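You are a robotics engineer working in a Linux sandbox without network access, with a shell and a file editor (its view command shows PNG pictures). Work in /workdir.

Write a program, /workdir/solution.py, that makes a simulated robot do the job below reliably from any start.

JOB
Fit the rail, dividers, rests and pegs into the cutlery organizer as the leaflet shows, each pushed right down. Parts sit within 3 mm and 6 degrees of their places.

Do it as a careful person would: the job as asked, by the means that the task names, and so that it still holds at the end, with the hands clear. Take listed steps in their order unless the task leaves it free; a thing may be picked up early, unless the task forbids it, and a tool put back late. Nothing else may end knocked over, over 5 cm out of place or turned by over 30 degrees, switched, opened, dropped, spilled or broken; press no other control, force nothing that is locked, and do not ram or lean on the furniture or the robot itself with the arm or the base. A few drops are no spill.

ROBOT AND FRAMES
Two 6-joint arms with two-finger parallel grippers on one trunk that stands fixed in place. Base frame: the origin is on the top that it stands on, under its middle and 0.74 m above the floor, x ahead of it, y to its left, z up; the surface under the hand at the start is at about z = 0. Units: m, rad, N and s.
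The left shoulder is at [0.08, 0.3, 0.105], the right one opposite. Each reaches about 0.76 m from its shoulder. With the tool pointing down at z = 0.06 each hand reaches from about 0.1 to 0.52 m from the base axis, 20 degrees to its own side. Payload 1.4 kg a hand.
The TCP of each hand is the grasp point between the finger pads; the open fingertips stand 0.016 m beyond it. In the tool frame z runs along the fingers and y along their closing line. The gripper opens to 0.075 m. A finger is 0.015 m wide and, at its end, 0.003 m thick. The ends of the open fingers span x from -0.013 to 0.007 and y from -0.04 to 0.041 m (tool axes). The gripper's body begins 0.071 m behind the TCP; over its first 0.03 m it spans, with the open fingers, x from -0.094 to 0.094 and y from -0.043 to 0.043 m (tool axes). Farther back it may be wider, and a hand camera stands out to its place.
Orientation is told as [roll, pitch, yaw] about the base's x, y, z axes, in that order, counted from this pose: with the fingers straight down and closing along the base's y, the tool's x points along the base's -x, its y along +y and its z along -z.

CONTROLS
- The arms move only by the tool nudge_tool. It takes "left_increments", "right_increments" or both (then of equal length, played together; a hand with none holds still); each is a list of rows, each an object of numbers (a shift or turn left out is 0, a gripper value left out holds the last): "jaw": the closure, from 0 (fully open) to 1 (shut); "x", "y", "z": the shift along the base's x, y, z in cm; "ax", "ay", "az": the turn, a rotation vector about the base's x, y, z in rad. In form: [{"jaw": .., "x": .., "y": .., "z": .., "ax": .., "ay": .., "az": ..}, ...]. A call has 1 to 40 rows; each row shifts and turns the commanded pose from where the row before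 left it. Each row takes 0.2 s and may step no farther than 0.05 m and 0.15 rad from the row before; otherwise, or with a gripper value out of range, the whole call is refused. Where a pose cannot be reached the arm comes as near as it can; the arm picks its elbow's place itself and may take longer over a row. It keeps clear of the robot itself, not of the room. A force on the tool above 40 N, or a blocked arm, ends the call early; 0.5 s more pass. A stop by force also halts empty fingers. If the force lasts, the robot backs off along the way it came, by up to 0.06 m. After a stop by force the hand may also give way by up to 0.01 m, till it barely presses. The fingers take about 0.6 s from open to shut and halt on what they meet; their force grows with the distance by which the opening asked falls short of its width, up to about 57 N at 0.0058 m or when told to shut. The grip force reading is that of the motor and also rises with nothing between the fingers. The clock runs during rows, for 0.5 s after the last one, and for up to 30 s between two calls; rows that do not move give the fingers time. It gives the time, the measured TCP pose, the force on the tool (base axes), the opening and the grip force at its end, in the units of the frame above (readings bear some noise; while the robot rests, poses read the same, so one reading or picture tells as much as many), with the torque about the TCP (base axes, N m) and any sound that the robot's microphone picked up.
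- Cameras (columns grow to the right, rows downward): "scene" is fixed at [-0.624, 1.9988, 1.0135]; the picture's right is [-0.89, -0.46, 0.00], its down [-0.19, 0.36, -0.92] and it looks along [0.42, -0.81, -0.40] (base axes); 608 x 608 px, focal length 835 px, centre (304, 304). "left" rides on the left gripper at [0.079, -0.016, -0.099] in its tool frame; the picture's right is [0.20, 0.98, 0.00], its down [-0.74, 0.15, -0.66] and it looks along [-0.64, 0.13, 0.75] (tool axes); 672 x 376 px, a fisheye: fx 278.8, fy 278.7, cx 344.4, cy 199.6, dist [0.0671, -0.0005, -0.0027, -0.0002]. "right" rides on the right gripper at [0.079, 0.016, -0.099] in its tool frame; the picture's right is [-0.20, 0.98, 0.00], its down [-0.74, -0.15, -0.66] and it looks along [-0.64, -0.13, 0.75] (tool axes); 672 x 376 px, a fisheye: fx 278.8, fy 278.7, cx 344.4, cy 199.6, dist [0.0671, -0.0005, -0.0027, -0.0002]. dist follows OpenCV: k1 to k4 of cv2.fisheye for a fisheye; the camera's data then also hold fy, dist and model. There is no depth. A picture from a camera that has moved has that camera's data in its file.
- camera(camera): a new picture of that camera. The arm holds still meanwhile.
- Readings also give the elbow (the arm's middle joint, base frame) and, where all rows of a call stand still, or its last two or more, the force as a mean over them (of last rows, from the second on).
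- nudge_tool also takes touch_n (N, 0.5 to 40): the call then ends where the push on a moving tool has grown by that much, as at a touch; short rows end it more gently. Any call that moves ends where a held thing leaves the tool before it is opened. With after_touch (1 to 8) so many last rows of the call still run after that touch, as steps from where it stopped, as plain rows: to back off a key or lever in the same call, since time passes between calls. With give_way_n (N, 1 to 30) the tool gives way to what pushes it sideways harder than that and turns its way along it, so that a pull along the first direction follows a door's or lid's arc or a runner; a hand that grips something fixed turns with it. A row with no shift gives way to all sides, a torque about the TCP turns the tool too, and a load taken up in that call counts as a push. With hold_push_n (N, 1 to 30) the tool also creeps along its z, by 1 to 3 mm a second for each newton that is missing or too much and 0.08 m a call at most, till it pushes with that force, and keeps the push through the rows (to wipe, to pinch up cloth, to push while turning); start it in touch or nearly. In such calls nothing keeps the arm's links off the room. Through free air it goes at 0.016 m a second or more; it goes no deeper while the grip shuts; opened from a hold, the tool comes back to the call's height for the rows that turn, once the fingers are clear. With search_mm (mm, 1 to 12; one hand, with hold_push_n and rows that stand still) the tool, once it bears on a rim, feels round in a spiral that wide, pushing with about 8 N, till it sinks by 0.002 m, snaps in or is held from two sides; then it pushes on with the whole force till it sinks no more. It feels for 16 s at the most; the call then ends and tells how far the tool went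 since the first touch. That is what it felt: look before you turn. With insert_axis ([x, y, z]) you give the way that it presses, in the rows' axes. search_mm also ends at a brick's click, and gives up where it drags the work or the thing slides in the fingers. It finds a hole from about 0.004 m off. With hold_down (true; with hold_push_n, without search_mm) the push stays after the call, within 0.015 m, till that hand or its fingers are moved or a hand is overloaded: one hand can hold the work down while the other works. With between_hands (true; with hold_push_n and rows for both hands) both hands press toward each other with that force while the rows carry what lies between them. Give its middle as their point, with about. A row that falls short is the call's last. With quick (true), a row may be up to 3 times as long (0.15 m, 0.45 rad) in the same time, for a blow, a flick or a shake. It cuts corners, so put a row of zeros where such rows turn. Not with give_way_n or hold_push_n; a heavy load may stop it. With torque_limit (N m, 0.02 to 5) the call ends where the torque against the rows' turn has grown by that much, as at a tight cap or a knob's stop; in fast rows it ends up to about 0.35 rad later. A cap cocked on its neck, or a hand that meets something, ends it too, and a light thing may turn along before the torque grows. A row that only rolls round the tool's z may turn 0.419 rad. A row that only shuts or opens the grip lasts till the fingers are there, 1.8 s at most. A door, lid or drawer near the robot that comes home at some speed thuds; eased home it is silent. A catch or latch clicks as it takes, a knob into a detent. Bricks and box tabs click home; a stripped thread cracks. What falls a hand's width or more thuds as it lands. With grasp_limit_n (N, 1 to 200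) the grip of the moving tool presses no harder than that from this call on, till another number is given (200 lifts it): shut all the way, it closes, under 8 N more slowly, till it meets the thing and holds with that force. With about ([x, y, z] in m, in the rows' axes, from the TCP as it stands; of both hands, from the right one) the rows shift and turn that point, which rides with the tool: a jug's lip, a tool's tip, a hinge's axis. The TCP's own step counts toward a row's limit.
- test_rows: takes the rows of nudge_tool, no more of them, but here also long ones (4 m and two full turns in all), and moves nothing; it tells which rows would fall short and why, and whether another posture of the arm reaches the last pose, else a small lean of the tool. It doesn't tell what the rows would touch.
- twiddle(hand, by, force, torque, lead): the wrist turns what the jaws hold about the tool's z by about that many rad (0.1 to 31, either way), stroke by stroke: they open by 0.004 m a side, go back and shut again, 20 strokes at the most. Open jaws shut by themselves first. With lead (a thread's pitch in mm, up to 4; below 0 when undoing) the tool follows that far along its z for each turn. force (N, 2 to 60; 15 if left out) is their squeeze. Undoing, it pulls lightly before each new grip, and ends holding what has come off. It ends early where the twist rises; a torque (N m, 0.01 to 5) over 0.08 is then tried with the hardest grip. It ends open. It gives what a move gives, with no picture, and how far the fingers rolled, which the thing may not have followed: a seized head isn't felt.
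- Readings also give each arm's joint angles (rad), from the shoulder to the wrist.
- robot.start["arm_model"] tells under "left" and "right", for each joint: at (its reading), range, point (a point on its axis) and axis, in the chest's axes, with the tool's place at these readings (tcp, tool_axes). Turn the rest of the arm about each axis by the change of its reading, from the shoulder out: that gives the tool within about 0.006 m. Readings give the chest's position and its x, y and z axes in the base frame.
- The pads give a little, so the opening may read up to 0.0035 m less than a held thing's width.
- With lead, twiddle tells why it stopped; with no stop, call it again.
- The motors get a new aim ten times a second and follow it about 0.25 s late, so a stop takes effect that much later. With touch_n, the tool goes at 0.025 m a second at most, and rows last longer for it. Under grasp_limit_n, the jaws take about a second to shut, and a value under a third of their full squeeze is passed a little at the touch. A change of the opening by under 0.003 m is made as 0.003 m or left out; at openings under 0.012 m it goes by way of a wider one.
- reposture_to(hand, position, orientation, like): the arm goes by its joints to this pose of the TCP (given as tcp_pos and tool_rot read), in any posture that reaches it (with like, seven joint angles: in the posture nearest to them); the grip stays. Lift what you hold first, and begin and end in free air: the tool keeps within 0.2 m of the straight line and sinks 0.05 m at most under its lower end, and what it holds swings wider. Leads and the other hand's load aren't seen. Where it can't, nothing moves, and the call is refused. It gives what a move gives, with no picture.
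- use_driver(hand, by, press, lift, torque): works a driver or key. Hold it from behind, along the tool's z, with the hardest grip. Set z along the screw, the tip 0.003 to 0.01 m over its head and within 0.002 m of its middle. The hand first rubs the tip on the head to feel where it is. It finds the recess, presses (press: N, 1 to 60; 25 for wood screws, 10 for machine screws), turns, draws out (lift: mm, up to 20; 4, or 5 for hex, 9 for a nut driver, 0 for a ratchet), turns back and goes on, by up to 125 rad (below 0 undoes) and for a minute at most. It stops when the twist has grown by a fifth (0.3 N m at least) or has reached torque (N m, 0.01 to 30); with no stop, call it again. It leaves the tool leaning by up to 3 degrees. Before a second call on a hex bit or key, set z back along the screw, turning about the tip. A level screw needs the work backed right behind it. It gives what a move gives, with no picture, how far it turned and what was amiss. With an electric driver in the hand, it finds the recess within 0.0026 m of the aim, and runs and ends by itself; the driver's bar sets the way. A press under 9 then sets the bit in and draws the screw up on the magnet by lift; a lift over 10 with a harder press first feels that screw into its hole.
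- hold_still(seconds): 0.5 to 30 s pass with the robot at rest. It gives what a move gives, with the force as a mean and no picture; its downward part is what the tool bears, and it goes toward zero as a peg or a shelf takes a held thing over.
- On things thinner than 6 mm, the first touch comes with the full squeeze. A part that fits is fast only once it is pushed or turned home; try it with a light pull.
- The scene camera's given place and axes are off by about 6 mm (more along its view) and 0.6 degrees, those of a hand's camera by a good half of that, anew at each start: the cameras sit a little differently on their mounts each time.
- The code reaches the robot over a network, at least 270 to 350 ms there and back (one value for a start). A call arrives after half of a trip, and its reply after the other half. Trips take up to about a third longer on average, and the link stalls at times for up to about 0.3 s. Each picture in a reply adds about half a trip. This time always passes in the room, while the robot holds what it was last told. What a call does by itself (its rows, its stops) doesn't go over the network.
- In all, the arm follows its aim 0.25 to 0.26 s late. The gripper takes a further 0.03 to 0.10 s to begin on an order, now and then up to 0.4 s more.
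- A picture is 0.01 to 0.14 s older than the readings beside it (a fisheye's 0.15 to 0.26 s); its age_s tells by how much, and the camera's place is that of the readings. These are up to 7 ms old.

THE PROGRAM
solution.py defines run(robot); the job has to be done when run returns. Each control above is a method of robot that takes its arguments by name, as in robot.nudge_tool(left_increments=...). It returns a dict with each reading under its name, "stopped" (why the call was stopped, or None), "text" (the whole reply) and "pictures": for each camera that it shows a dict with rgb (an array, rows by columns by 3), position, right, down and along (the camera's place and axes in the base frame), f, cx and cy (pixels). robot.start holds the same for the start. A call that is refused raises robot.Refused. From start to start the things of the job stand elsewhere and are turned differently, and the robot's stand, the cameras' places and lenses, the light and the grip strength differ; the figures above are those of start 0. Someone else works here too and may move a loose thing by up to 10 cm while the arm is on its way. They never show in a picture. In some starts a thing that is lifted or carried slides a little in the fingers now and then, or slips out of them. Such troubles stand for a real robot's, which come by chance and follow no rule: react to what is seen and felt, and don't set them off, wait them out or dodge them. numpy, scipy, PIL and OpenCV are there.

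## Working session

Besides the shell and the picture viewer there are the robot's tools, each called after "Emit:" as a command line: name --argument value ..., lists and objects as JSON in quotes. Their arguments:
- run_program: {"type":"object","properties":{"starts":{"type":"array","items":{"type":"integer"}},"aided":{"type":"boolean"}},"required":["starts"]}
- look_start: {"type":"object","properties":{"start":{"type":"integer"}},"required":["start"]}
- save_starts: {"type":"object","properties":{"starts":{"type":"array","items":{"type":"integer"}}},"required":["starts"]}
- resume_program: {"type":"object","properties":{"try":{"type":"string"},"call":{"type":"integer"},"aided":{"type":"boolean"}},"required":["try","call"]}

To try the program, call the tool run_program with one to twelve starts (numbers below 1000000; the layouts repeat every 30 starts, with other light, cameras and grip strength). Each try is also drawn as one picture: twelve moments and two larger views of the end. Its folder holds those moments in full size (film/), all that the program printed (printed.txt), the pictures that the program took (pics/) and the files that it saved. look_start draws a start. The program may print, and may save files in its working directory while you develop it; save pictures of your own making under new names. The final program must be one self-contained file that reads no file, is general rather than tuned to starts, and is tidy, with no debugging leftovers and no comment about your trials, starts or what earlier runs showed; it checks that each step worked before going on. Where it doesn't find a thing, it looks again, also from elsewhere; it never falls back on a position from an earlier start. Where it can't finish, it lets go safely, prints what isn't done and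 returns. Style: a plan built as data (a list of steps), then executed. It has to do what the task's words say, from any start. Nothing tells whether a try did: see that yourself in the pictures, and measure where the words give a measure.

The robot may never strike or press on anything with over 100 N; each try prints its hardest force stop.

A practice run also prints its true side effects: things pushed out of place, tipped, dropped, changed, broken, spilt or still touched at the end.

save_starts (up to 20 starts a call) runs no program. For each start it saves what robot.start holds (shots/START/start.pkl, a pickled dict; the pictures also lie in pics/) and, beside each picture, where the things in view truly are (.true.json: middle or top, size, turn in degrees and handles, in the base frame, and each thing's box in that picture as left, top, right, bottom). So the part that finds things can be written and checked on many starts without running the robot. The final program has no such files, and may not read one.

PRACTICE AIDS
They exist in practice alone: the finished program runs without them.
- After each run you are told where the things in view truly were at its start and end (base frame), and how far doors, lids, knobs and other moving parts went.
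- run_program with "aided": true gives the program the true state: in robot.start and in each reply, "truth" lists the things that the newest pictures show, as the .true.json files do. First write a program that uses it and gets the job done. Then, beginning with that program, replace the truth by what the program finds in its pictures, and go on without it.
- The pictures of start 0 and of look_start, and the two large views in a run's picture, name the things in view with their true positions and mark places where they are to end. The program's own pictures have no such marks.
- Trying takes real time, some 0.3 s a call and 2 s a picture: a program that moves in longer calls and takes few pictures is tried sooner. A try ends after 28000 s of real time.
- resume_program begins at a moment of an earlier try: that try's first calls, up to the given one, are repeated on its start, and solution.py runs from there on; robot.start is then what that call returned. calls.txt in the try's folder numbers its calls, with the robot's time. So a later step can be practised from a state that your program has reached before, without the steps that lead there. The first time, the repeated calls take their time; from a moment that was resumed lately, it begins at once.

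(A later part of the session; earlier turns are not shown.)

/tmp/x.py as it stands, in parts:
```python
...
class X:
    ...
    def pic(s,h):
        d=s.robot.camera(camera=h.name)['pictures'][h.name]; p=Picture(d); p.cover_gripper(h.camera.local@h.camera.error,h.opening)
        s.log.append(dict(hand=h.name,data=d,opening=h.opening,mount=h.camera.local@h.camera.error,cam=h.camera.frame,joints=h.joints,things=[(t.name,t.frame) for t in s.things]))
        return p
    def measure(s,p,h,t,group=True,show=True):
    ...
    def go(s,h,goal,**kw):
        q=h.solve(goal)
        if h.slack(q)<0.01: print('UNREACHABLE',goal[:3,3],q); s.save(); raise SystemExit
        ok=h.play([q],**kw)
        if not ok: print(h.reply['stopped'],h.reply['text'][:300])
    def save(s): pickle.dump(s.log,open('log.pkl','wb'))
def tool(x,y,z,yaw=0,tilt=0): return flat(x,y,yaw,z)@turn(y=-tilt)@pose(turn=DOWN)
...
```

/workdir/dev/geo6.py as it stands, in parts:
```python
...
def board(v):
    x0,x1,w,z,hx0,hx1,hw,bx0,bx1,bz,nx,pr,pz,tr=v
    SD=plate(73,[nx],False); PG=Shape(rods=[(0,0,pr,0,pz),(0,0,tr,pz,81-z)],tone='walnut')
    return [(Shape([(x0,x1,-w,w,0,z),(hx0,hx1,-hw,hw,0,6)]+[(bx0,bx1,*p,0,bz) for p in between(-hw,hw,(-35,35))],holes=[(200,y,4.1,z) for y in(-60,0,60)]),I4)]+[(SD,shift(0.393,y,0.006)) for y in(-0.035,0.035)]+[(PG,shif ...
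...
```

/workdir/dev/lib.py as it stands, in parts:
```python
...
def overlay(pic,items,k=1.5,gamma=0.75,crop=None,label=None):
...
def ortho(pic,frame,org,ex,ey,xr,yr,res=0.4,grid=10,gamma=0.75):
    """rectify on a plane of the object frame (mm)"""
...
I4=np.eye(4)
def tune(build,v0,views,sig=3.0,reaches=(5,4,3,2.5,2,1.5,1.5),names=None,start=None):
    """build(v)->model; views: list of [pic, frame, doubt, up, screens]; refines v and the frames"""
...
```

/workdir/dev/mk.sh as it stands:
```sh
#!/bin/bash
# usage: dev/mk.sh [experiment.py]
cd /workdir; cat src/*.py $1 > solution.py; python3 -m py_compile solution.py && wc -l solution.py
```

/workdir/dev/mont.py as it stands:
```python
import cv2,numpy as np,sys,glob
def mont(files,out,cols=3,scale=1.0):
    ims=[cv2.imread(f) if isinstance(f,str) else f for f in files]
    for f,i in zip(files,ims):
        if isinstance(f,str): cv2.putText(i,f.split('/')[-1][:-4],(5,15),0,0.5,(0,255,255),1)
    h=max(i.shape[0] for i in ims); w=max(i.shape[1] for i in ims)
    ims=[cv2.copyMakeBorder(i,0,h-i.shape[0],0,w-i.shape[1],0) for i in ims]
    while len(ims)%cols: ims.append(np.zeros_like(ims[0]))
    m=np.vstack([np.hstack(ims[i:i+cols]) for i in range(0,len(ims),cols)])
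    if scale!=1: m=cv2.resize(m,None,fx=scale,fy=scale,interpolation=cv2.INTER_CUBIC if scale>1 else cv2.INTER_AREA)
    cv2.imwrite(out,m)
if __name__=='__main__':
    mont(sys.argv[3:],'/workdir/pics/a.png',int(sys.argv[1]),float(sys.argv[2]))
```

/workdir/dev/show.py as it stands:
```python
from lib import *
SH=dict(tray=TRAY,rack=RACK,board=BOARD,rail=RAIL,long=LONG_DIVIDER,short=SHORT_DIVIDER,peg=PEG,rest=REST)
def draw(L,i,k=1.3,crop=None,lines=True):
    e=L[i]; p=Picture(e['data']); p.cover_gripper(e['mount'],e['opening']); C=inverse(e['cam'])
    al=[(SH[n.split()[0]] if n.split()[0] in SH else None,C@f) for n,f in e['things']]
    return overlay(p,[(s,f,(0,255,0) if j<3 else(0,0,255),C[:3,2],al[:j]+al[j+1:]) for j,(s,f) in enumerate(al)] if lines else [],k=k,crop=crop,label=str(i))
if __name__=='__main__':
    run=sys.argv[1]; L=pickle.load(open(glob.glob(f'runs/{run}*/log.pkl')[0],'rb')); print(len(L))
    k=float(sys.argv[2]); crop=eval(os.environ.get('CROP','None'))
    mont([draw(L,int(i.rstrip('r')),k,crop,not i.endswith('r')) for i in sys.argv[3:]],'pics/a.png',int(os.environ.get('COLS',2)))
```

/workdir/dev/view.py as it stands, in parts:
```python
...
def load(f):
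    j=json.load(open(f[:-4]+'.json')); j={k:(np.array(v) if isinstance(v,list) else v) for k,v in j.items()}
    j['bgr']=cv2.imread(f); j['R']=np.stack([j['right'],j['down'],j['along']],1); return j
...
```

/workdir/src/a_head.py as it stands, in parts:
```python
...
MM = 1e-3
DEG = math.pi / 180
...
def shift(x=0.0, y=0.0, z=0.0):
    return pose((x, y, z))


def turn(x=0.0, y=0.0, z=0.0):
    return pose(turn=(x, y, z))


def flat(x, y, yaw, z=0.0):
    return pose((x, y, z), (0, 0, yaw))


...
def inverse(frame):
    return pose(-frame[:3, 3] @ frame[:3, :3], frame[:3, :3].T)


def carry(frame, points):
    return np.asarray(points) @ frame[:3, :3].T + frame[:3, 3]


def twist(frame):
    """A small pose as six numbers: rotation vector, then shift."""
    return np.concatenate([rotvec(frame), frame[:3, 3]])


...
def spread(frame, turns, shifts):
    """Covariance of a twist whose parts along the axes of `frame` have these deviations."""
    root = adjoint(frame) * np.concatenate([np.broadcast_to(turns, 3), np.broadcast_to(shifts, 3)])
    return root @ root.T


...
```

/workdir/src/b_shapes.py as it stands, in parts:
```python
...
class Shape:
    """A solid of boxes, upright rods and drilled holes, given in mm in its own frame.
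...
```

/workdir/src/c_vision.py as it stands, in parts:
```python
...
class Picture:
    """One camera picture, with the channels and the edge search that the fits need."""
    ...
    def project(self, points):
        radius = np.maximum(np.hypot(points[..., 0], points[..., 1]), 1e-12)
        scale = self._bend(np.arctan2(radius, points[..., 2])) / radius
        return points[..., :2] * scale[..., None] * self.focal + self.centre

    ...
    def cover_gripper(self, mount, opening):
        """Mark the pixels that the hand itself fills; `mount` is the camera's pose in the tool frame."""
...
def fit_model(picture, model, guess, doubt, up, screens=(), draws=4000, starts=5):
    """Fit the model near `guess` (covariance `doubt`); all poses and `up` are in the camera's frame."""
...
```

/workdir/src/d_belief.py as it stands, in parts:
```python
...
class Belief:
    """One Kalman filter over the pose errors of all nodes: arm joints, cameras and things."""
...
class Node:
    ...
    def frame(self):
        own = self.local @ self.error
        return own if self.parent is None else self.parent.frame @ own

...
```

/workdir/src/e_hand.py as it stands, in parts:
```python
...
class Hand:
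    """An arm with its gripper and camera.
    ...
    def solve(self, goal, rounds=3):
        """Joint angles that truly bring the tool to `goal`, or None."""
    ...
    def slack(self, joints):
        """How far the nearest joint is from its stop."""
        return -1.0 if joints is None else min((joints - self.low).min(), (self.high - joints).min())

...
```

View /workdir/pics/a.png

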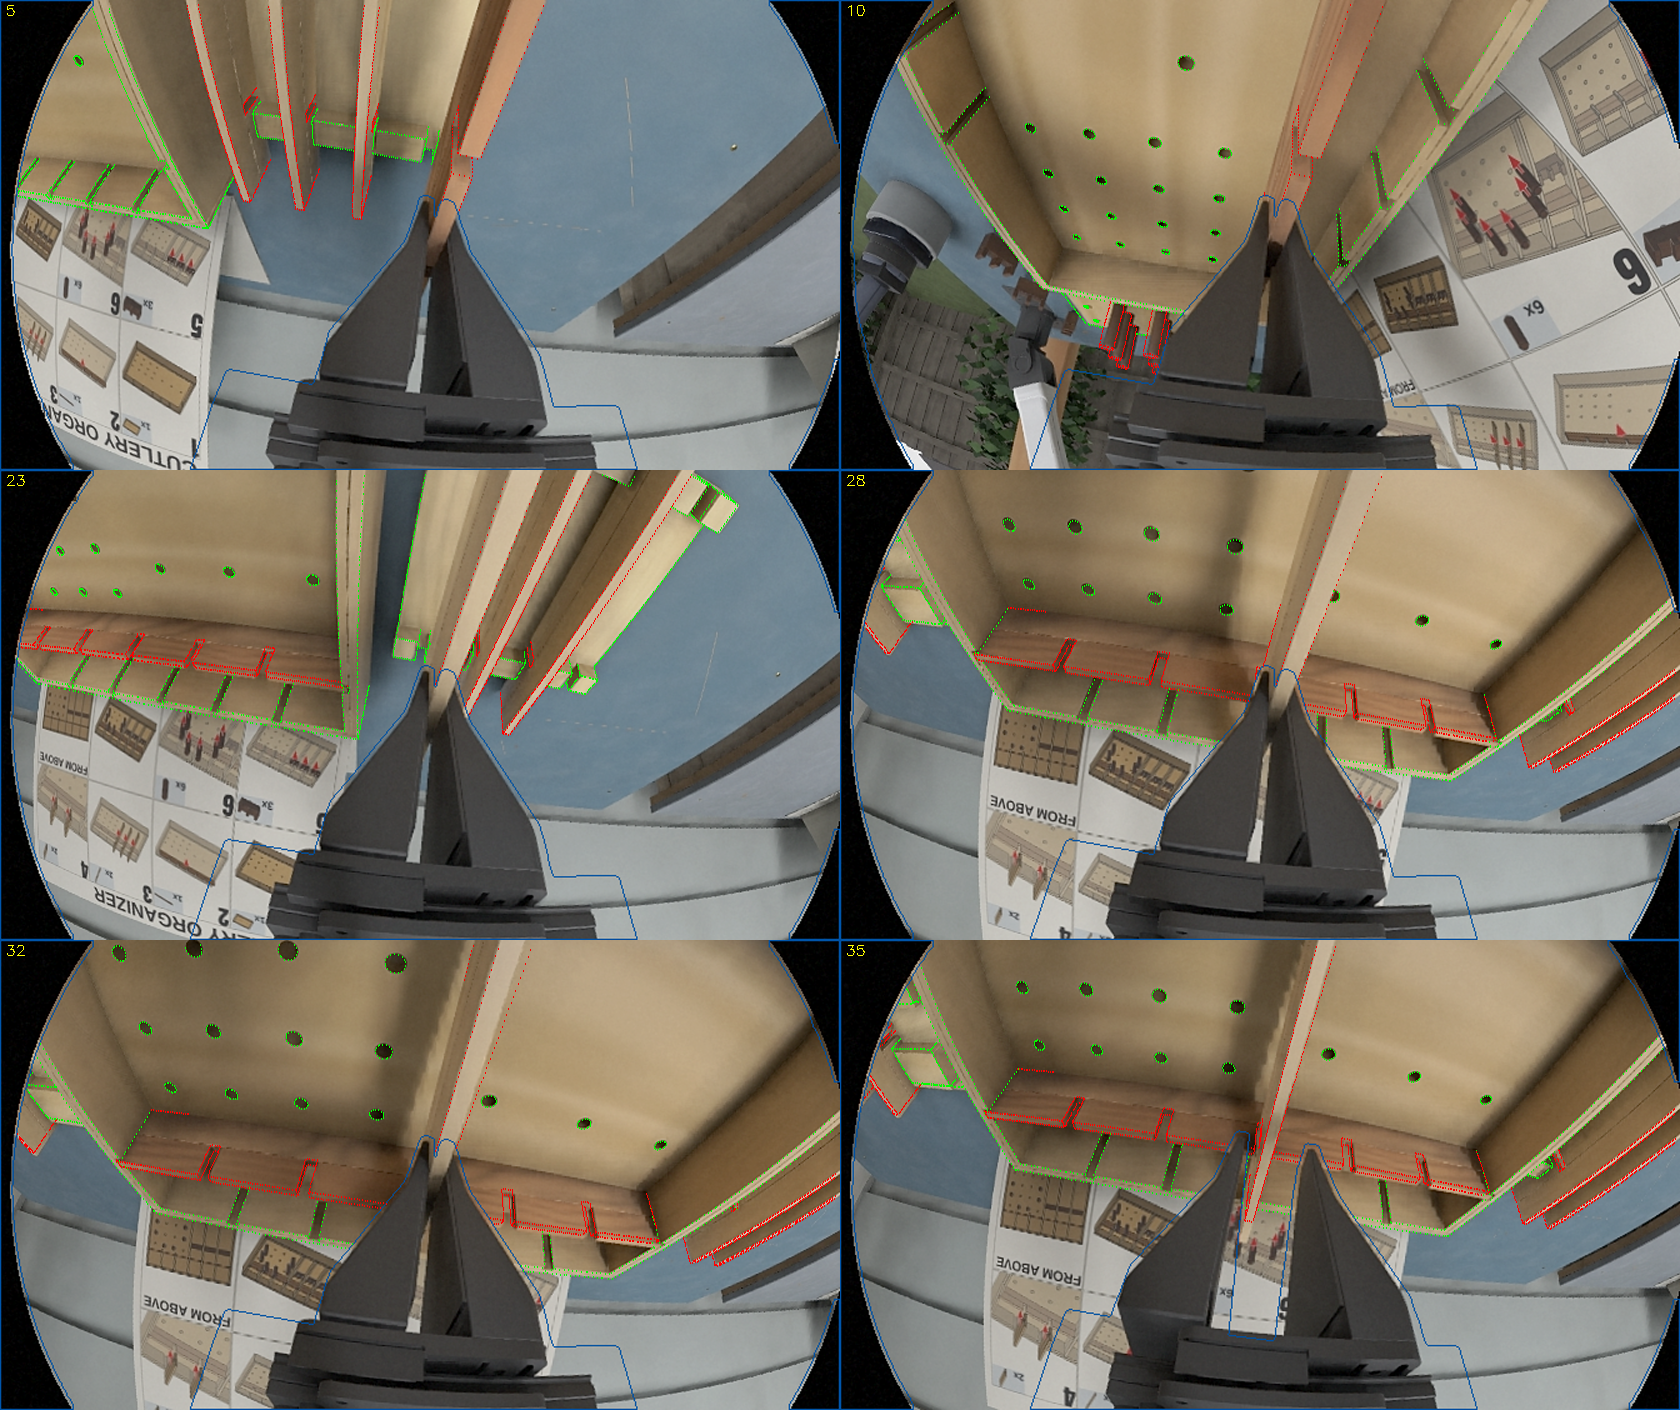

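```bash
cd /workdir; cat > dev/layouts.py <<'E'
import json,glob,pickle,numpy as np
def layout(s):
    T=[]
    for f in glob.glob(f'/workdir/shots/{s}/pics/*.true.json'):
        for t in json.load(open(f))['things']:
            if not any(u['name']==t['name'] and u['centre']==t['centre'] for u in T): T.append(t)
    by=lambda n:[t for t in T if t['name']==n]
    if by('cross rail'): c=by('cross rail')[0]['centre']; x0,y0=c[0]-0.055,c[1]-0.38
    else: c=by('long divider')[0]['centre']; x0=c[0]; y0=None
    return dict(x0=x0,y0=y0,tray=by('cutlery organizer')[0],rests=by('cutlery rest'),other=[t for t in T if t['name'] not in('cross rail','long divider','short divider','dish peg','cutlery rest','cutlery organizer')])
if __name__=='__main__':
  for s in range(30):
    L=layout(s); t=L['tray']; a=np.radians(t['yaw']); far=t['centre'][0]+0.191*abs(np.cos(a))+0.131*abs(np.sin(a))
    print(s,'%.3f %.2f'%(L['x0'],L['y0']),t['centre'][:2],t['yaw'],'far %.3f'%far,[(o['name'][:7],o['centre'][:2],o['yaw']) for o in L['other']],'|',[(*r['centre'],r['yaw'],r['tilt']) for r in L['rests']])
E
python3 dev/layouts.py | tr -d "'" ; python3 dev/show.py 008 1.2 0r 1r 20r 37r
```

```text
0 0.305 0.20 [0.303, 0.211] -73.0 far 0.484 [] | [(0.14, -0.092, 0.009, -75.0, 90), (0.087, -0.153, 0.02, 177.0, 0), (0.249, -0.264, 0.02, -14.0, 0)]
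1 0.305 0.30 [0.33, 0.299] 91.0 far 0.464 [] | [(0.14, 0.182, 0.02, 13.0, 0), (0.112, 0.054, 0.02, -101.0, 0), (0.049, -0.12, 0.02, 75.0, 0)]
2 0.305 -0.10 [0.28, -0.05] -5.0 far 0.482 [] | [(0.193, -0.295, 0.009, -169.0, 90), (0.2, -0.42, 0.025, -90.0, 0), (0.181, -0.589, 0.02, -93.0, 0)]
3 0.305 -0.20 [0.304, -0.179] -87.0 far 0.445 [] | [(0.135, -0.419, 0.02, -154.0, 0), (0.106, -0.615, 0.02, -155.0, 0), (0.196, -0.674, 0.02, 17.0, 0)]
4 0.305 -0.20 [0.326, -0.191] 82.0 far 0.482 [] | [(0.152, -0.457, 0.02, 63.0, 0), (0.016, -0.426, 0.02, -123.0, 0), (0.016, -0.561, 0.02, -34.0, 0)]
5 0.305 -0.20 [0.333, -0.186] -92.0 far 0.471 [] | [(0.14, -0.436, 0.009, 87.0, 90), (0.037, -0.468, 0.02, 150.0, 0), (0.058, -0.542, 0.02, -48.0, 0)]
6 0.305 0.25 [0.331, 0.26] -91.0 far 0.465 [(leaflet, [0.605, 0.236], -91.0)] | [(0.095, -0.087, 0.02, 114.0, 0), (0.139, -0.198, 0.02, -149.0, 0)]
7 0.305 0.30 [0.322, 0.32] -81.0 far 0.481 [] | [(0.154, 0.051, 0.02, 58.0, 0), (0.2, -0.02, 0.025, -90.0, 0), (0.268, -0.166, 0.02, 57.0, 0)]
8 0.305 0.10 [0.281, 0.112] -99.0 far 0.440 [(leaflet, [0.571, 0.142], -92.0)] | [(0.12, -0.149, 0.02, -106.0, 0), (0.299, -0.36, 0.02, -143.0, 0)]
9 0.305 0.30 [0.279, 0.29] -95.0 far 0.426 [] | [(0.2, 0.04, 0.025, -90.0, 0), (0.093, -0.027, 0.02, 159.0, 0), (0.202, -0.169, 0.02, -28.0, 0)]
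10 0.305 0.10 [0.309, 0.089] 76.0 far 0.482 [] | [(0.013, -0.12, 0.02, 58.0, 0), (0.2, -0.22, 0.025, -90.0, 0), (0.273, -0.368, 0.02, 46.0, 0)]
11 0.255 0.25 [0.275, 0.243] -91.0 far 0.409 [(leaflet, [0.55, 0.29], -89.0)] | [(-0.033, 0.113, 0.02, 119.0, 0), (0.097, -0.018, 0.009, -97.0, 90)]
12 0.305 0.20 [0.316, 0.219] -85.0 far 0.463 [] | [(0.196, -0.004, 0.009, -20.0, 90), (0.163, -0.103, 0.02, 83.0, 0), (0.277, -0.266, 0.02, 160.0, 0)]
13 0.305 0.20 [0.307, 0.194] -85.0 far 0.454 [] | [(0.071, 0.058, 0.02, -13.0, 0), (0.2, -0.12, 0.025, -90.0, 0), (0.244, -0.235, 0.02, -117.0, 0)]
14 0.305 -0.20 [0.271, -0.185] -93.0 far 0.412 [(leaflet, [0.571, -0.1], -95.0)] | [(0.068, -0.422, 0.02, 7.0, 0), (0.052, -0.565, 0.02, 105.0, 0), (0.269, -0.667, 0.02, -124.0, 0)]
15 0.305 0.30 [0.315, 0.315] 97.0 far 0.468 [] | [(0.031, 0.112, 0.02, 151.0, 0), (0.2, -0.02, 0.025, -90.0, 0), (0.093, -0.016, 0.02, -5.0, 0)]
16 0.305 0.20 [0.267, 0.205] -92.0 far 0.405 [] | [(0.2, -0.06, 0.025, -90.0, 0), (0.149, -0.136, 0.02, 162.0, 0), (0.08, -0.146, 0.02, -22.0, 0)]
17 0.305 0.20 [0.344, 0.195] -94.0 far 0.488 [] | [(0.161, -0.059, 0.02, 137.0, 27), (0.148, -0.149, 0.02, 165.0, 0), (0.261, -0.323, 0.02, -80.0, 0)]
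18 0.305 0.00 [0.325, 0.003] -86.0 far 0.469 [(leaflet, [0.601, -0.016], -90.0)] | [(0.004, -0.121, 0.02, 80.0, 0), (0.193, -0.48, 0.02, -177.0, 0)]
19 0.305 0.15 [0.291, 0.159] -95.0 far 0.438 [] | [(0.2, -0.11, 0.025, -90.0, 0), (0.077, -0.059, 0.02, -124.0, 0), (0.238, -0.337, 0.02, -153.0, 0)]
20 0.305 0.30 [0.337, 0.3] -94.0 far 0.481 [] | [(0.009, 0.121, 0.02, -34.0, 0), (0.2, -0.02, 0.025, -90.0, 0), (0.104, -0.037, 0.02, -59.0, 0)]
21 0.305 0.10 [0.294, 0.119] -102.0 far 0.462 [] | [(0.036, -0.08, 0.02, 38.0, 0), (0.119, -0.132, 0.02, -177.0, 0), (0.239, -0.4, 0.02, 174.0, 0)]
22 0.305 0.10 [0.313, 0.095] -95.0 far 0.460 [] | [(0.129, -0.169, 0.009, -57.0, 90), (0.025, -0.093, 0.02, 26.0, 0), (0.264, -0.388, 0.02, -155.0, 0)]
23 0.255 -0.25 [0.293, -0.241] -91.0 far 0.427 [] | [(0.017, -0.458, 0.02, -93.0, 0), (0.15, -0.57, 0.025, -90.0, 0), (-0.008, -0.629, 0.02, 163.0, 0)]
24 0.305 0.30 [0.334, 0.313] -85.0 far 0.481 [] | [(0.113, 0.174, 0.02, -163.0, 0), (0.054, 0.115, 0.02, 39.0, 0), (0.087, -0.116, 0.02, -64.0, 0)]
25 0.305 0.10 [0.325, 0.111] -89.0 far 0.459 [] | [(0.243, -0.106, 0.009, 175.0, 90), (0.114, -0.149, 0.02, 80.0, 0), (0.326, -0.39, 0.02, -129.0, 0)]
26 0.305 0.15 [0.331, 0.18] -89.0 far 0.465 [] | [(0.124, -0.032, 0.02, -59.0, 0), (0.122, -0.138, 0.02, 151.0, 0), (0.146, -0.252, 0.02, 64.0, 0)]
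27 0.305 0.25 [0.33, 0.261] -92.0 far 0.468 [] | [(0.142, 0.051, 0.02, -125.0, 0), (0.13, -0.09, 0.009, 110.0, 90), (0.0, -0.103, 0.02, 136.0, 0)]
28 0.305 0.20 [0.335, 0.186] -89.0 far 0.469 [] | [(0.085, -0.056, 0.02, 149.0, 0), (0.061, -0.138, 0.02, -16.0, 0), (0.233, -0.272, 0.02, 59.0, 0)]
29 0.305 -0.20 [0.271, -0.205] -89.0 far 0.405 [] | [(0.061, -0.47, 0.02, -20.0, 0), (0.2, -0.52, 0.025, -90.0, 0), (0.242, -0.647, 0.009, 0.0, 90)]
55
```

View /workdir/runs/008_start26/film.png

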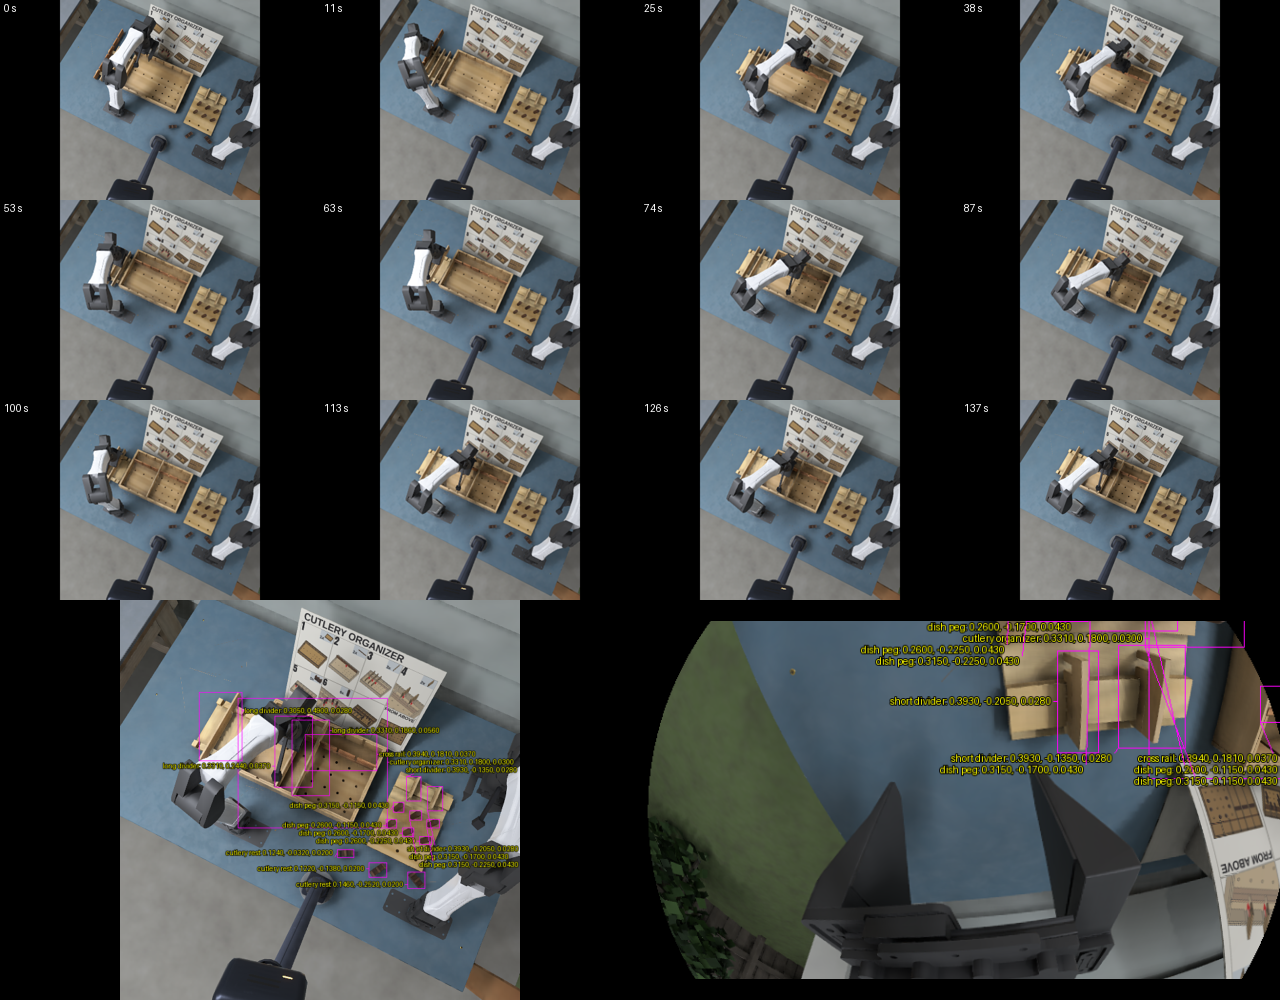

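```bash
cd /workdir; cat > dev/x4.py <<'E'
def run(robot):
    e=X(robot); h=e.h['right']; l=e.h['left']; y=e.board.frame[1,3]
    def V(h,*a,fx=('board','tray')):
        q=h.solve(tool(*a))
        if h.slack(q)<0.02: print('skip',a); return
        e.go(h,tool(*a),pause=3); p=e.pic(h)
        for f in fx: e.measure(p,h,getattr(e,f))
    V(h,0.28,y,0.14,0,0.1); V(h,0.20,y,0.12,0,0.); V(h,0.20,-0.08,0.11,1.57,0); V(h,0.17,-0.02,0.11,1.57,0); V(h,0.14,-0.05,0.10,2.2,0.1)
    V(h,0.19,-0.10,0.10,2.6,0.0); V(h,0.16,-0.02,0.10,0.3,0.0); V(h,0.13,-0.1,0.10,0,0.3); V(h,0.22,-0.05,0.11,3.0,0.)
    V(h,0.26,-0.27,0.10,0,0);V(h,0.28,-0.28,0.10,1.57,0);V(h,0.27,-0.25,0.10,-1.57,0)
    V(l,0.30,0.2,0.15,0,0.2,fx=('tray',)); V(l,0.30,0.1,0.17,0,0.2,fx=('tray',))
    V(h,0.30,-0.12,0.17,1.57,0.7); V(h,0.2,-0.1,0.2,1.57,0.8)
    V(l,0.30,0.1,0.17,-1.57,0.2,fx=('tray',)); V(h,0.36,-0.14,0.2,1.57,0.8)
    V(l,0.25,0.3,0.15,-1.9,0.3,fx=('tray',)); V(l,0.25,0.1,0.15,-2.4,0.3,fx=('tray',)); V(l,0.2,0.0,0.15,-2.0,0.4,fx=('tray',))
    e.save()
E
cat dev/x_common.py dev/x4.py > /tmp/x.py; dev/mk.sh /tmp/x.py
```

```text
765 solution.py
```

Emit:
run_program --starts '[12]' --aided true

```text
start 12: the program ran to its end; ended at 82 s after 40 calls; force stops 0; side effects: none; picture: runs/009_start12/film.png
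truly, at the start (base frame, m): cutlery organizer middle [0.316, 0.219, 0.03], turned -85.0 degrees; cross rail middle [0.36, 0.58, 0.028], turned 0.0 degrees; long divider middle [0.305, 0.54, 0.028], turned 0.0 degrees; long divider middle [0.305, 0.5, 0.028], turned 0.0 degrees; long divider middle [0.305, 0.46, 0.028], turned 0.0 degrees; short divider middle [0.393, -0.085, 0.028], turned 0.0 degrees; short divider middle [0.393, -0.155, 0.028], turned 0.0 degrees; dish peg middle [0.26, -0.065, 0.043], turned -90.0 degrees; dish peg middle [0.26, -0.12, 0.043], turned -90.0 degrees; dish peg middle [0.26, -0.175, 0.043], turned -90.0 degrees; dish peg middle [0.315, -0.065, 0.043], turned -90.0 degrees; dish peg middle [0.315, -0.12, 0.043], turned -90.0 degrees; dish peg middle [0.315, -0.175, 0.043], turned -90.0 degrees; cutlery rest middle [0.196, -0.004, 0.009], turned -20.0 degrees; cutlery rest middle [0.163, -0.103, 0.02], turned 83.0 degrees; cutlery rest middle [0.277, -0.266, 0.02], turned 160.0 degrees
truly, at the end (base frame, m): cutlery organizer middle [0.316, 0.219, 0.03], turned -85.0 degrees; cross rail middle [0.36, 0.58, 0.028], turned 0.0 degrees; long divider middle [0.305, 0.54, 0.028], turned 0.0 degrees; long divider middle [0.305, 0.5, 0.028], turned 0.0 degrees; long divider middle [0.305, 0.46, 0.028], turned 0.0 degrees; short divider middle [0.393, -0.085, 0.028], turned 0.0 degrees; short divider middle [0.393, -0.155, 0.028], turned 0.0 degrees; dish peg middle [0.26, -0.065, 0.043], turned -90.0 degrees; dish peg middle [0.26, -0.12, 0.043], turned -90.0 degrees; dish peg middle [0.26, -0.175, 0.043], turned -90.0 degrees; dish peg middle [0.315, -0.065, 0.043], turned -90.0 degrees; dish peg middle [0.315, -0.12, 0.043],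 turned -90.0 degrees; dish peg middle [0.315, -0.175, 0.043], turned -90.0 degrees; cutlery rest middle [0.196, -0.004, 0.009], turned -20.0 degrees; cutlery rest middle [0.163, -0.103, 0.02], turned 83.0 degrees; cutlery rest middle [0.277, -0.266, 0.02], turned 160.0 degrees
4.28 -5.73  1.83 -0.65 -1.03  8.16]
fingers right 0.94 [ 1.69  3.85  7.87  2.12 -3.23  3.66]
  fit board 0.67 900 cost 0.1 [ 7.97 -0.99  7.28  0.2   0.93 -0.34] 
  fit tray 0.88 900 cost 0.1 [-0.11  0.21 -6.68 -0.52 -0.7   0.09] 
  fit board 0.66 899 cost 2.2 [ 4.65  4.05  0.24 -1.26  1.46 -0.14] 
  fit tray 0.87 900 cost 4.1 [-1.08  0.71  0.85  0.05  0.44  0.28] 
  fit board 0.64 900 cost 2.0 [ 1.8  -0.71  6.68  0.67  0.62  1.1 ] 
  fit tray 0.85 652 cost 1.7 [-0.99 -0.4  -1.21  0.19  0.46 -0.06] 
  fit board 0.62 900 cost 4.7 [-2.03 -1.24 -4.88  0.36 -2.14  0.72] 
  fit tray 0.83 893 cost 1.6 [-0.68 -0.02 -1.05  0.29  0.32  0.01] 
  fit board 0.66 410 cost 2.7 [ 4.44  3.24  2.67 -0.71  1.83  0.05] 
  fit tray 0.87 900 cost 0.9 [ 0.58  0.64  0.26 -0.15 -0.02  0.38] 
  fit board 0.62 719 cost 9.4 [-4.07 -2.49 -4.55  2.4  -2.33 -0.32] 
  fit tray 0.89 900 cost 1.4 [-0.38 -0.37  0.97 -0.19 -0.37 -0.05] 
  fit board 0.71 839 cost 1.2 [ 4.8  -0.63 -1.94 -0.27  0.64  0.  ] 
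  fit tray 0.80 900 cost 7.6 [-1.96  1.71  0.79  0.44 -0.51  0.42] 
  fit board 0.64 900 cost 1.7 [-1.11 -2.18  2.45 -0.2   1.04 -0.39] 
  fit tray 0.80 899 cost 1.0 [-0.1   0.33  1.34 -0.16 -0.46  0.21] 
  fit board 0.72 632 cost 0.8 [-0.05 -1.44 -0.93  1.05 -0.37 -0.02] 
  fit tray 0.90 900 cost 2.8 [-1.86 -0.26  0.93 -0.05 -0.64 -0.35] 
  fit board 0.60 900 cost 1.0 [-1.85 -0.45  0.7   0.68 -1.   -1.02] 
  fit tray 0.89 280 cost 2.1 [-1.96 -0.2  -0.27 -0.01 -0.1  -0.03] 
  fit board 0.59 899 cost 1.1 [-1.28  0.8   2.9  -0.73 -0.23 -1.1 ] 
  fit tray 0.00 0 cost 0.0 [0. 0. 0. 0. 0. 0.] REJECT
  fit board 0.72 403 cost 1.1 [ 0.57  3.56 -3.28  0.28 -0.07 -0.57] 
  fit tray 0.00 0 cost 0.0 [0. 0. 0. 0. 0. 0.] REJECT
  fit tray 0.89 900 cost 2.0 [-38.25 -13.8   -7.49   2.43  -4.44  -3.18] 
  fit tray 0.84 900 cost 1.9 [-3.48 -0.52  2.51 -1.4   0.13 -0.1 ] 
  fit board 0.66 900 cost 7.2 [ 1.3   0.04  7.55 -0.05  2.89  0.02] 
  fit tray 0.78 900 cost 1.0 [-0.47 -0.27 -0.84 -0.03  0.31  0.02] 
  fit board 0.67 627 cost 0.8 [ 1.99 -2.03  2.05  0.7   0.57  0.16] 
  fit tray 0.74 900 cost 4.0 [-1.17 -0.94 -1.96 -0.05  0.82 -0.29] 
  fit tray 0.88 900 cost 1.7 [-2.54  2.74 -5.1  -0.6  -0.98  0.65] 
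  fit board 0.65 482 cost 3.6 [ 0.31 -3.96  3.93 -0.28  1.22  0.06] 
  fit tray 0.75 900 cost 2.7 [-2.32 -0.12 -0.07  0.1  -0.01  0.11] 
skip (0.25, 0.3, 0.15, -1.9, 0.3)
  fit tray 0.90 864 cost 1.7 [ 1.93 -4.69 -0.48  1.03 -0.7  -0.72] 
  fit tray 0.94 158 cost 2.3 [ 1.73 -2.11  1.32 -0.13  1.2   1.27]
```

```bash
cd /workdir; grep -c . runs/009_start12/printed.txt; grep -E "skip|REJ" runs/009_start12/printed.txt; COLS=3 python3 dev/show.py 009 0.85 1r 2r 3r 4r 5r 6r 7r 9r 10r 13r 14r 15r 16r 17r 18r
```

```text
38
  fit tray 0.00 0 cost 0.0 [0. 0. 0. 0. 0. 0.] REJECT
  fit tray 0.00 0 cost 0.0 [0. 0. 0. 0. 0. 0.] REJECT
skip (0.25, 0.3, 0.15, -1.9, 0.3)
20
```

View /workdir/pics/a.png

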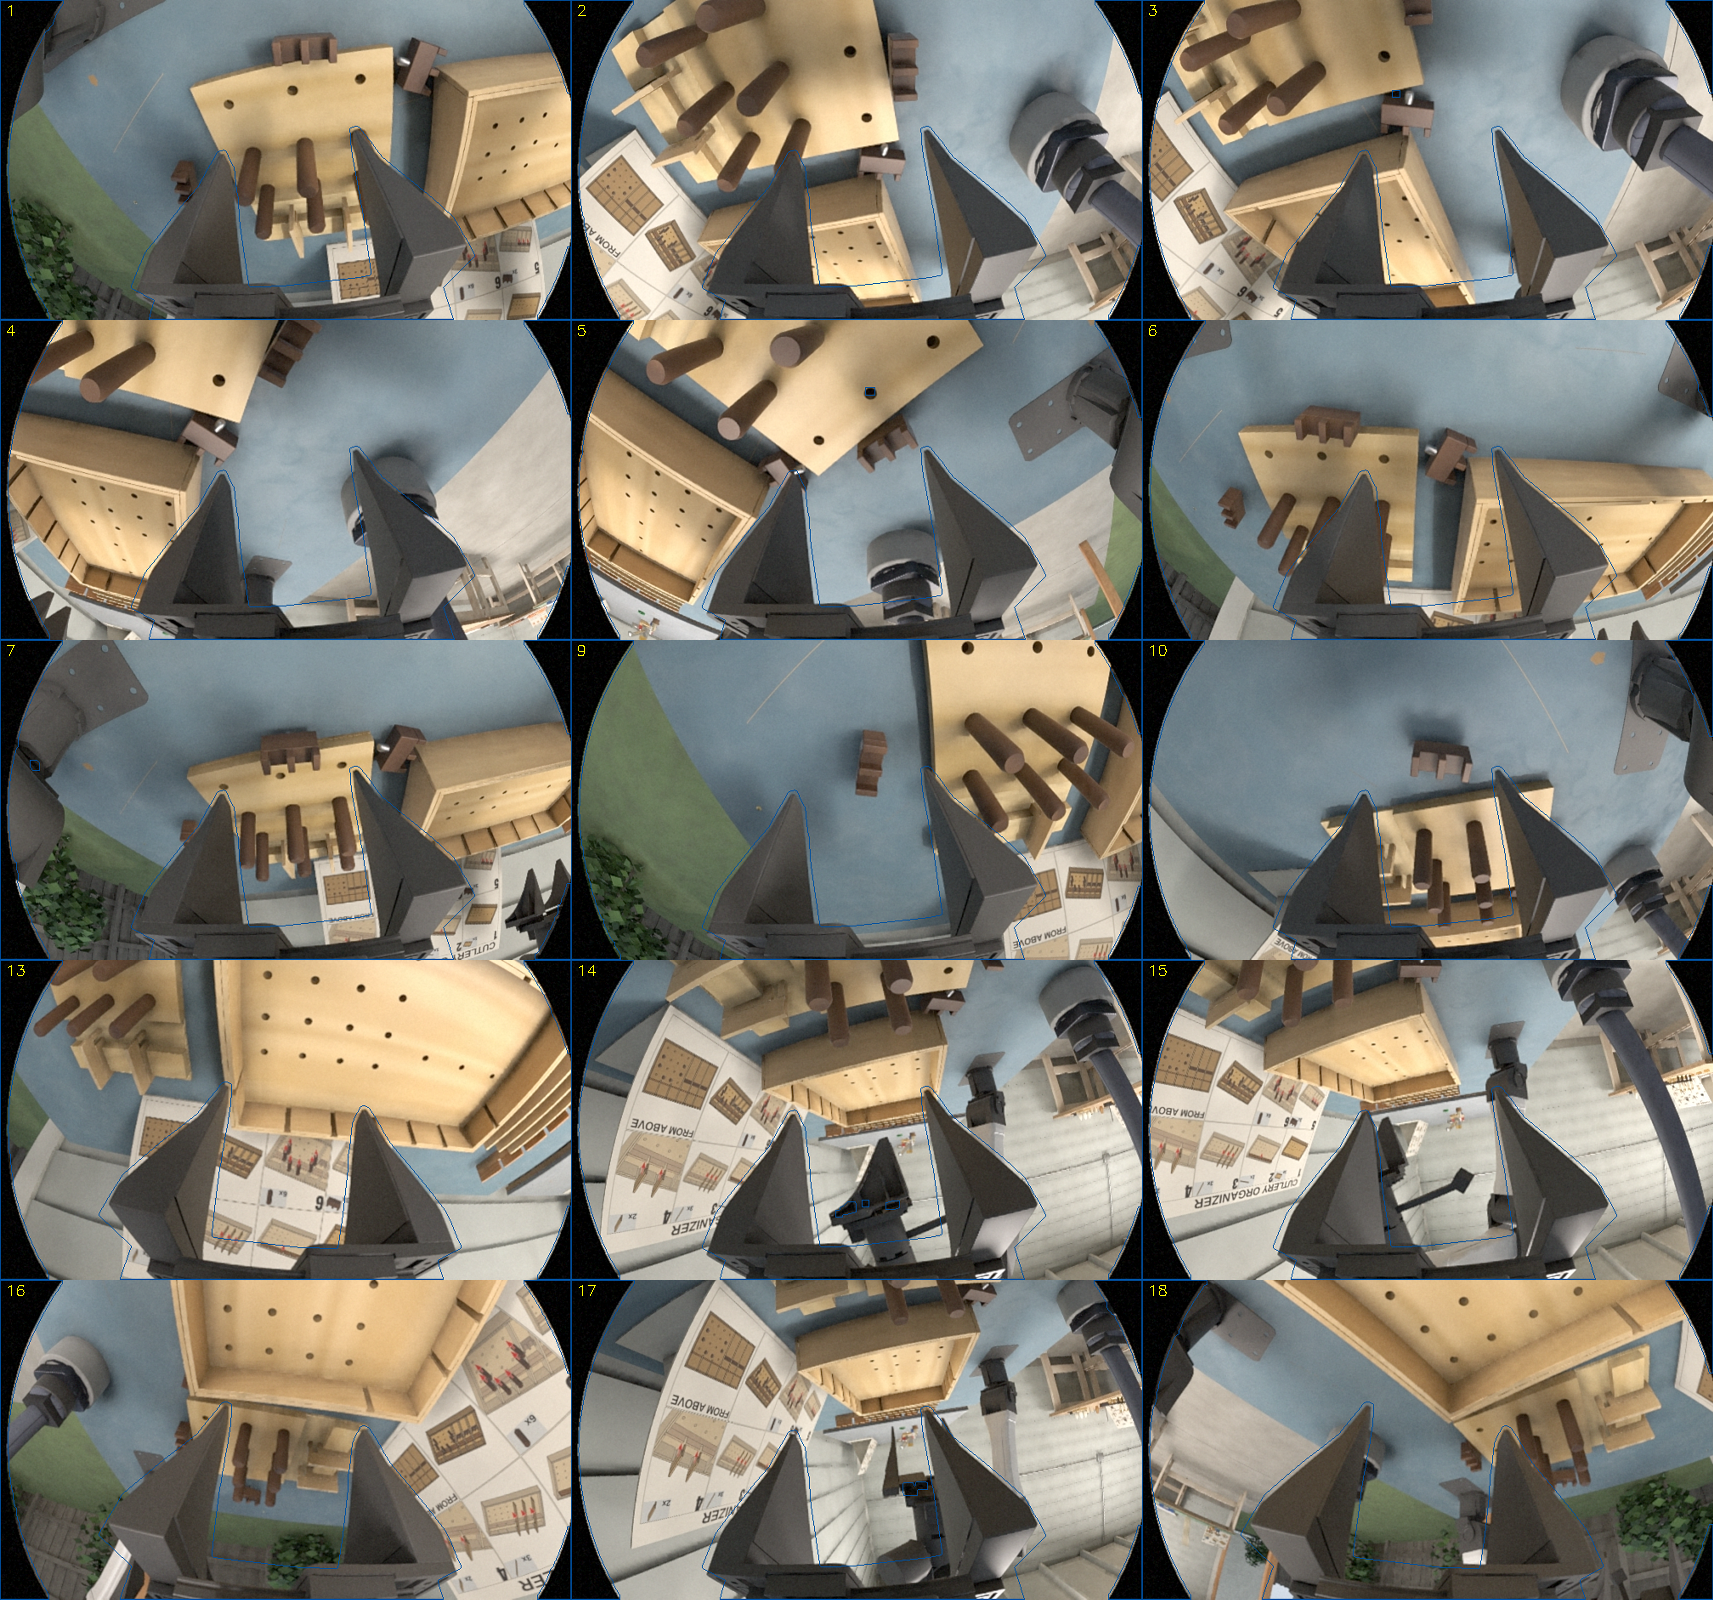

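```bash
cd /workdir; cat > dev/geo9.py <<'E'
from lib import *
from show import SH
L=pickle.load(open('runs/009_start12/log.pkl','rb'))
def pic(i):
    e=L[i]; p=Picture(e['data']); p.cover_gripper(e['mount'],e['opening']); C=inverse(e['cam']); return p,C,[(SH[n],C@f) for n,f in e['things']]
def rest(v):
    a,b,h,H,t,t2,xo=v
    return [(Shape([(-a,a,-b,b,0,h),(-t/2,t/2,-b,b,0,H),(-a,-a+t2,-b,b,0,H),(a-t2,a,-b,b,0,H)],tone='walnut'),I4)]
v=[23,9,16,30,6,6,0]; views=[]
for T,idx in((flat(0.163,-0.103,83*DEG,0.01),(1,2,5,6,7)),(flat(0.277,-0.266,160*DEG,0.01),(9,10,11)),(flat(0.196,-0.004,-20*DEG,0.009)@turn(x=-90*DEG)@shift(z=-0.01),(1,2,3,4,6))):
    for i in idx:
        p,C,scr=pic(i); D=spread(C@T,(1*DEG,1*DEG,2*DEG),2.5*MM); f=fit_model(p,rest(v),C@T,D,C[:3,2],scr); print(i,'%.2f'%f.support,f.count,twist(inverse(C@T)@f.frame)*1000)
        views.append([p,C@T,D,C[:3,2],scr,f.frame])
v=tune(rest,v,views,start=[w[5] for w in views],names='a b h H t t2 x'.split(),reaches=(4,3,3,2,2,1.5))
ims=[]
for w in views[:2]+views[5:7]+views[8:12]:
    u=w[0].project(carry(w[1],[0,0,0.01])); c=(max(0,u[0]-55),max(0,u[1]-45),max(0,u[0]-55)+110,max(0,u[1]-45)+90)
    ims.append(overlay(w[0],[(rest(v),w[1],(0,255,0),w[3],w[4])],k=3.6,crop=c,gamma=0.6))
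mont(ims,'pics/a.png',4)
# other gripper
class R: start=pickle.load(open('shots/12/start.pkl','rb'))
h=Hand(R,Belief(),'left'); ims=[]
for i,j in((14,13),(15,13),(17,16)):
    p,C,_=pic(i); T=L[j]['cam']@inverse(L[j]['mount'])
    ims.append(ortho(p,C@T,(0,0,0),*(((1,0,0),(0,0,-1)) if i<17 else((0,1,0),(0,0,-1))),(-150,200) if i<17 else(-150,150),(-30,300),0.7,20,0.45))
mont(ims,'pics/b.png',3)
cv2.imwrite('pics/a.png',np.vstack([cv2.imread('pics/a.png')[:,:1500],cv2.imread('pics/b.png')[:,:1500]]))
E
python3 dev/geo9.py
```

```text
1 0.68 216 [ 5.415  0.278 -5.824 -0.415  0.194 -3.11 ]
2 0.66 267 [-5.318 21.806 -3.594  0.203  0.831 -1.687]
5 0.51 289 [-8.979 -8.919 -1.699  0.412  1.17  -0.679]
6 0.68 301 [ -6.477   3.464 -13.121  -0.6    -1.095  -1.957]
7 0.68 286 [-13.576   3.813 -10.421   0.012  -0.927  -0.594]
9 0.78 290 [-5.031 10.209  3.276 -1.235 -0.378 -2.05 ]
10 0.69 258 [  9.709 -22.216  11.994   0.165  -2.235  -2.115]
11 0.71 254 [13.382 -3.297  2.958 -0.011  0.553 -1.147]
1 0.75 305 [-3.502 -0.211 10.351 -0.335  1.948  0.616]
2 0.59 272 [ -0.814 -11.971  14.533  -1.608   2.876   2.053]
3 0.70 255 [-4.144  4.835 -1.846 -0.092  2.868  1.72 ]
4 0.60 264 [-10.464   3.784  -6.071  -1.235   2.287   1.641]
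6 0.78 311 [-12.912   6.649 -26.116   1.416   2.724   0.678]
support [0.66 0.72 0.76 0.86]
a=22.70(0.08) b=8.80(0.04) h=19.33(0.11) H=29.55(0.13) t=5.52(0.07) t2=5.50(0.04) x=0.00(3.00)
```

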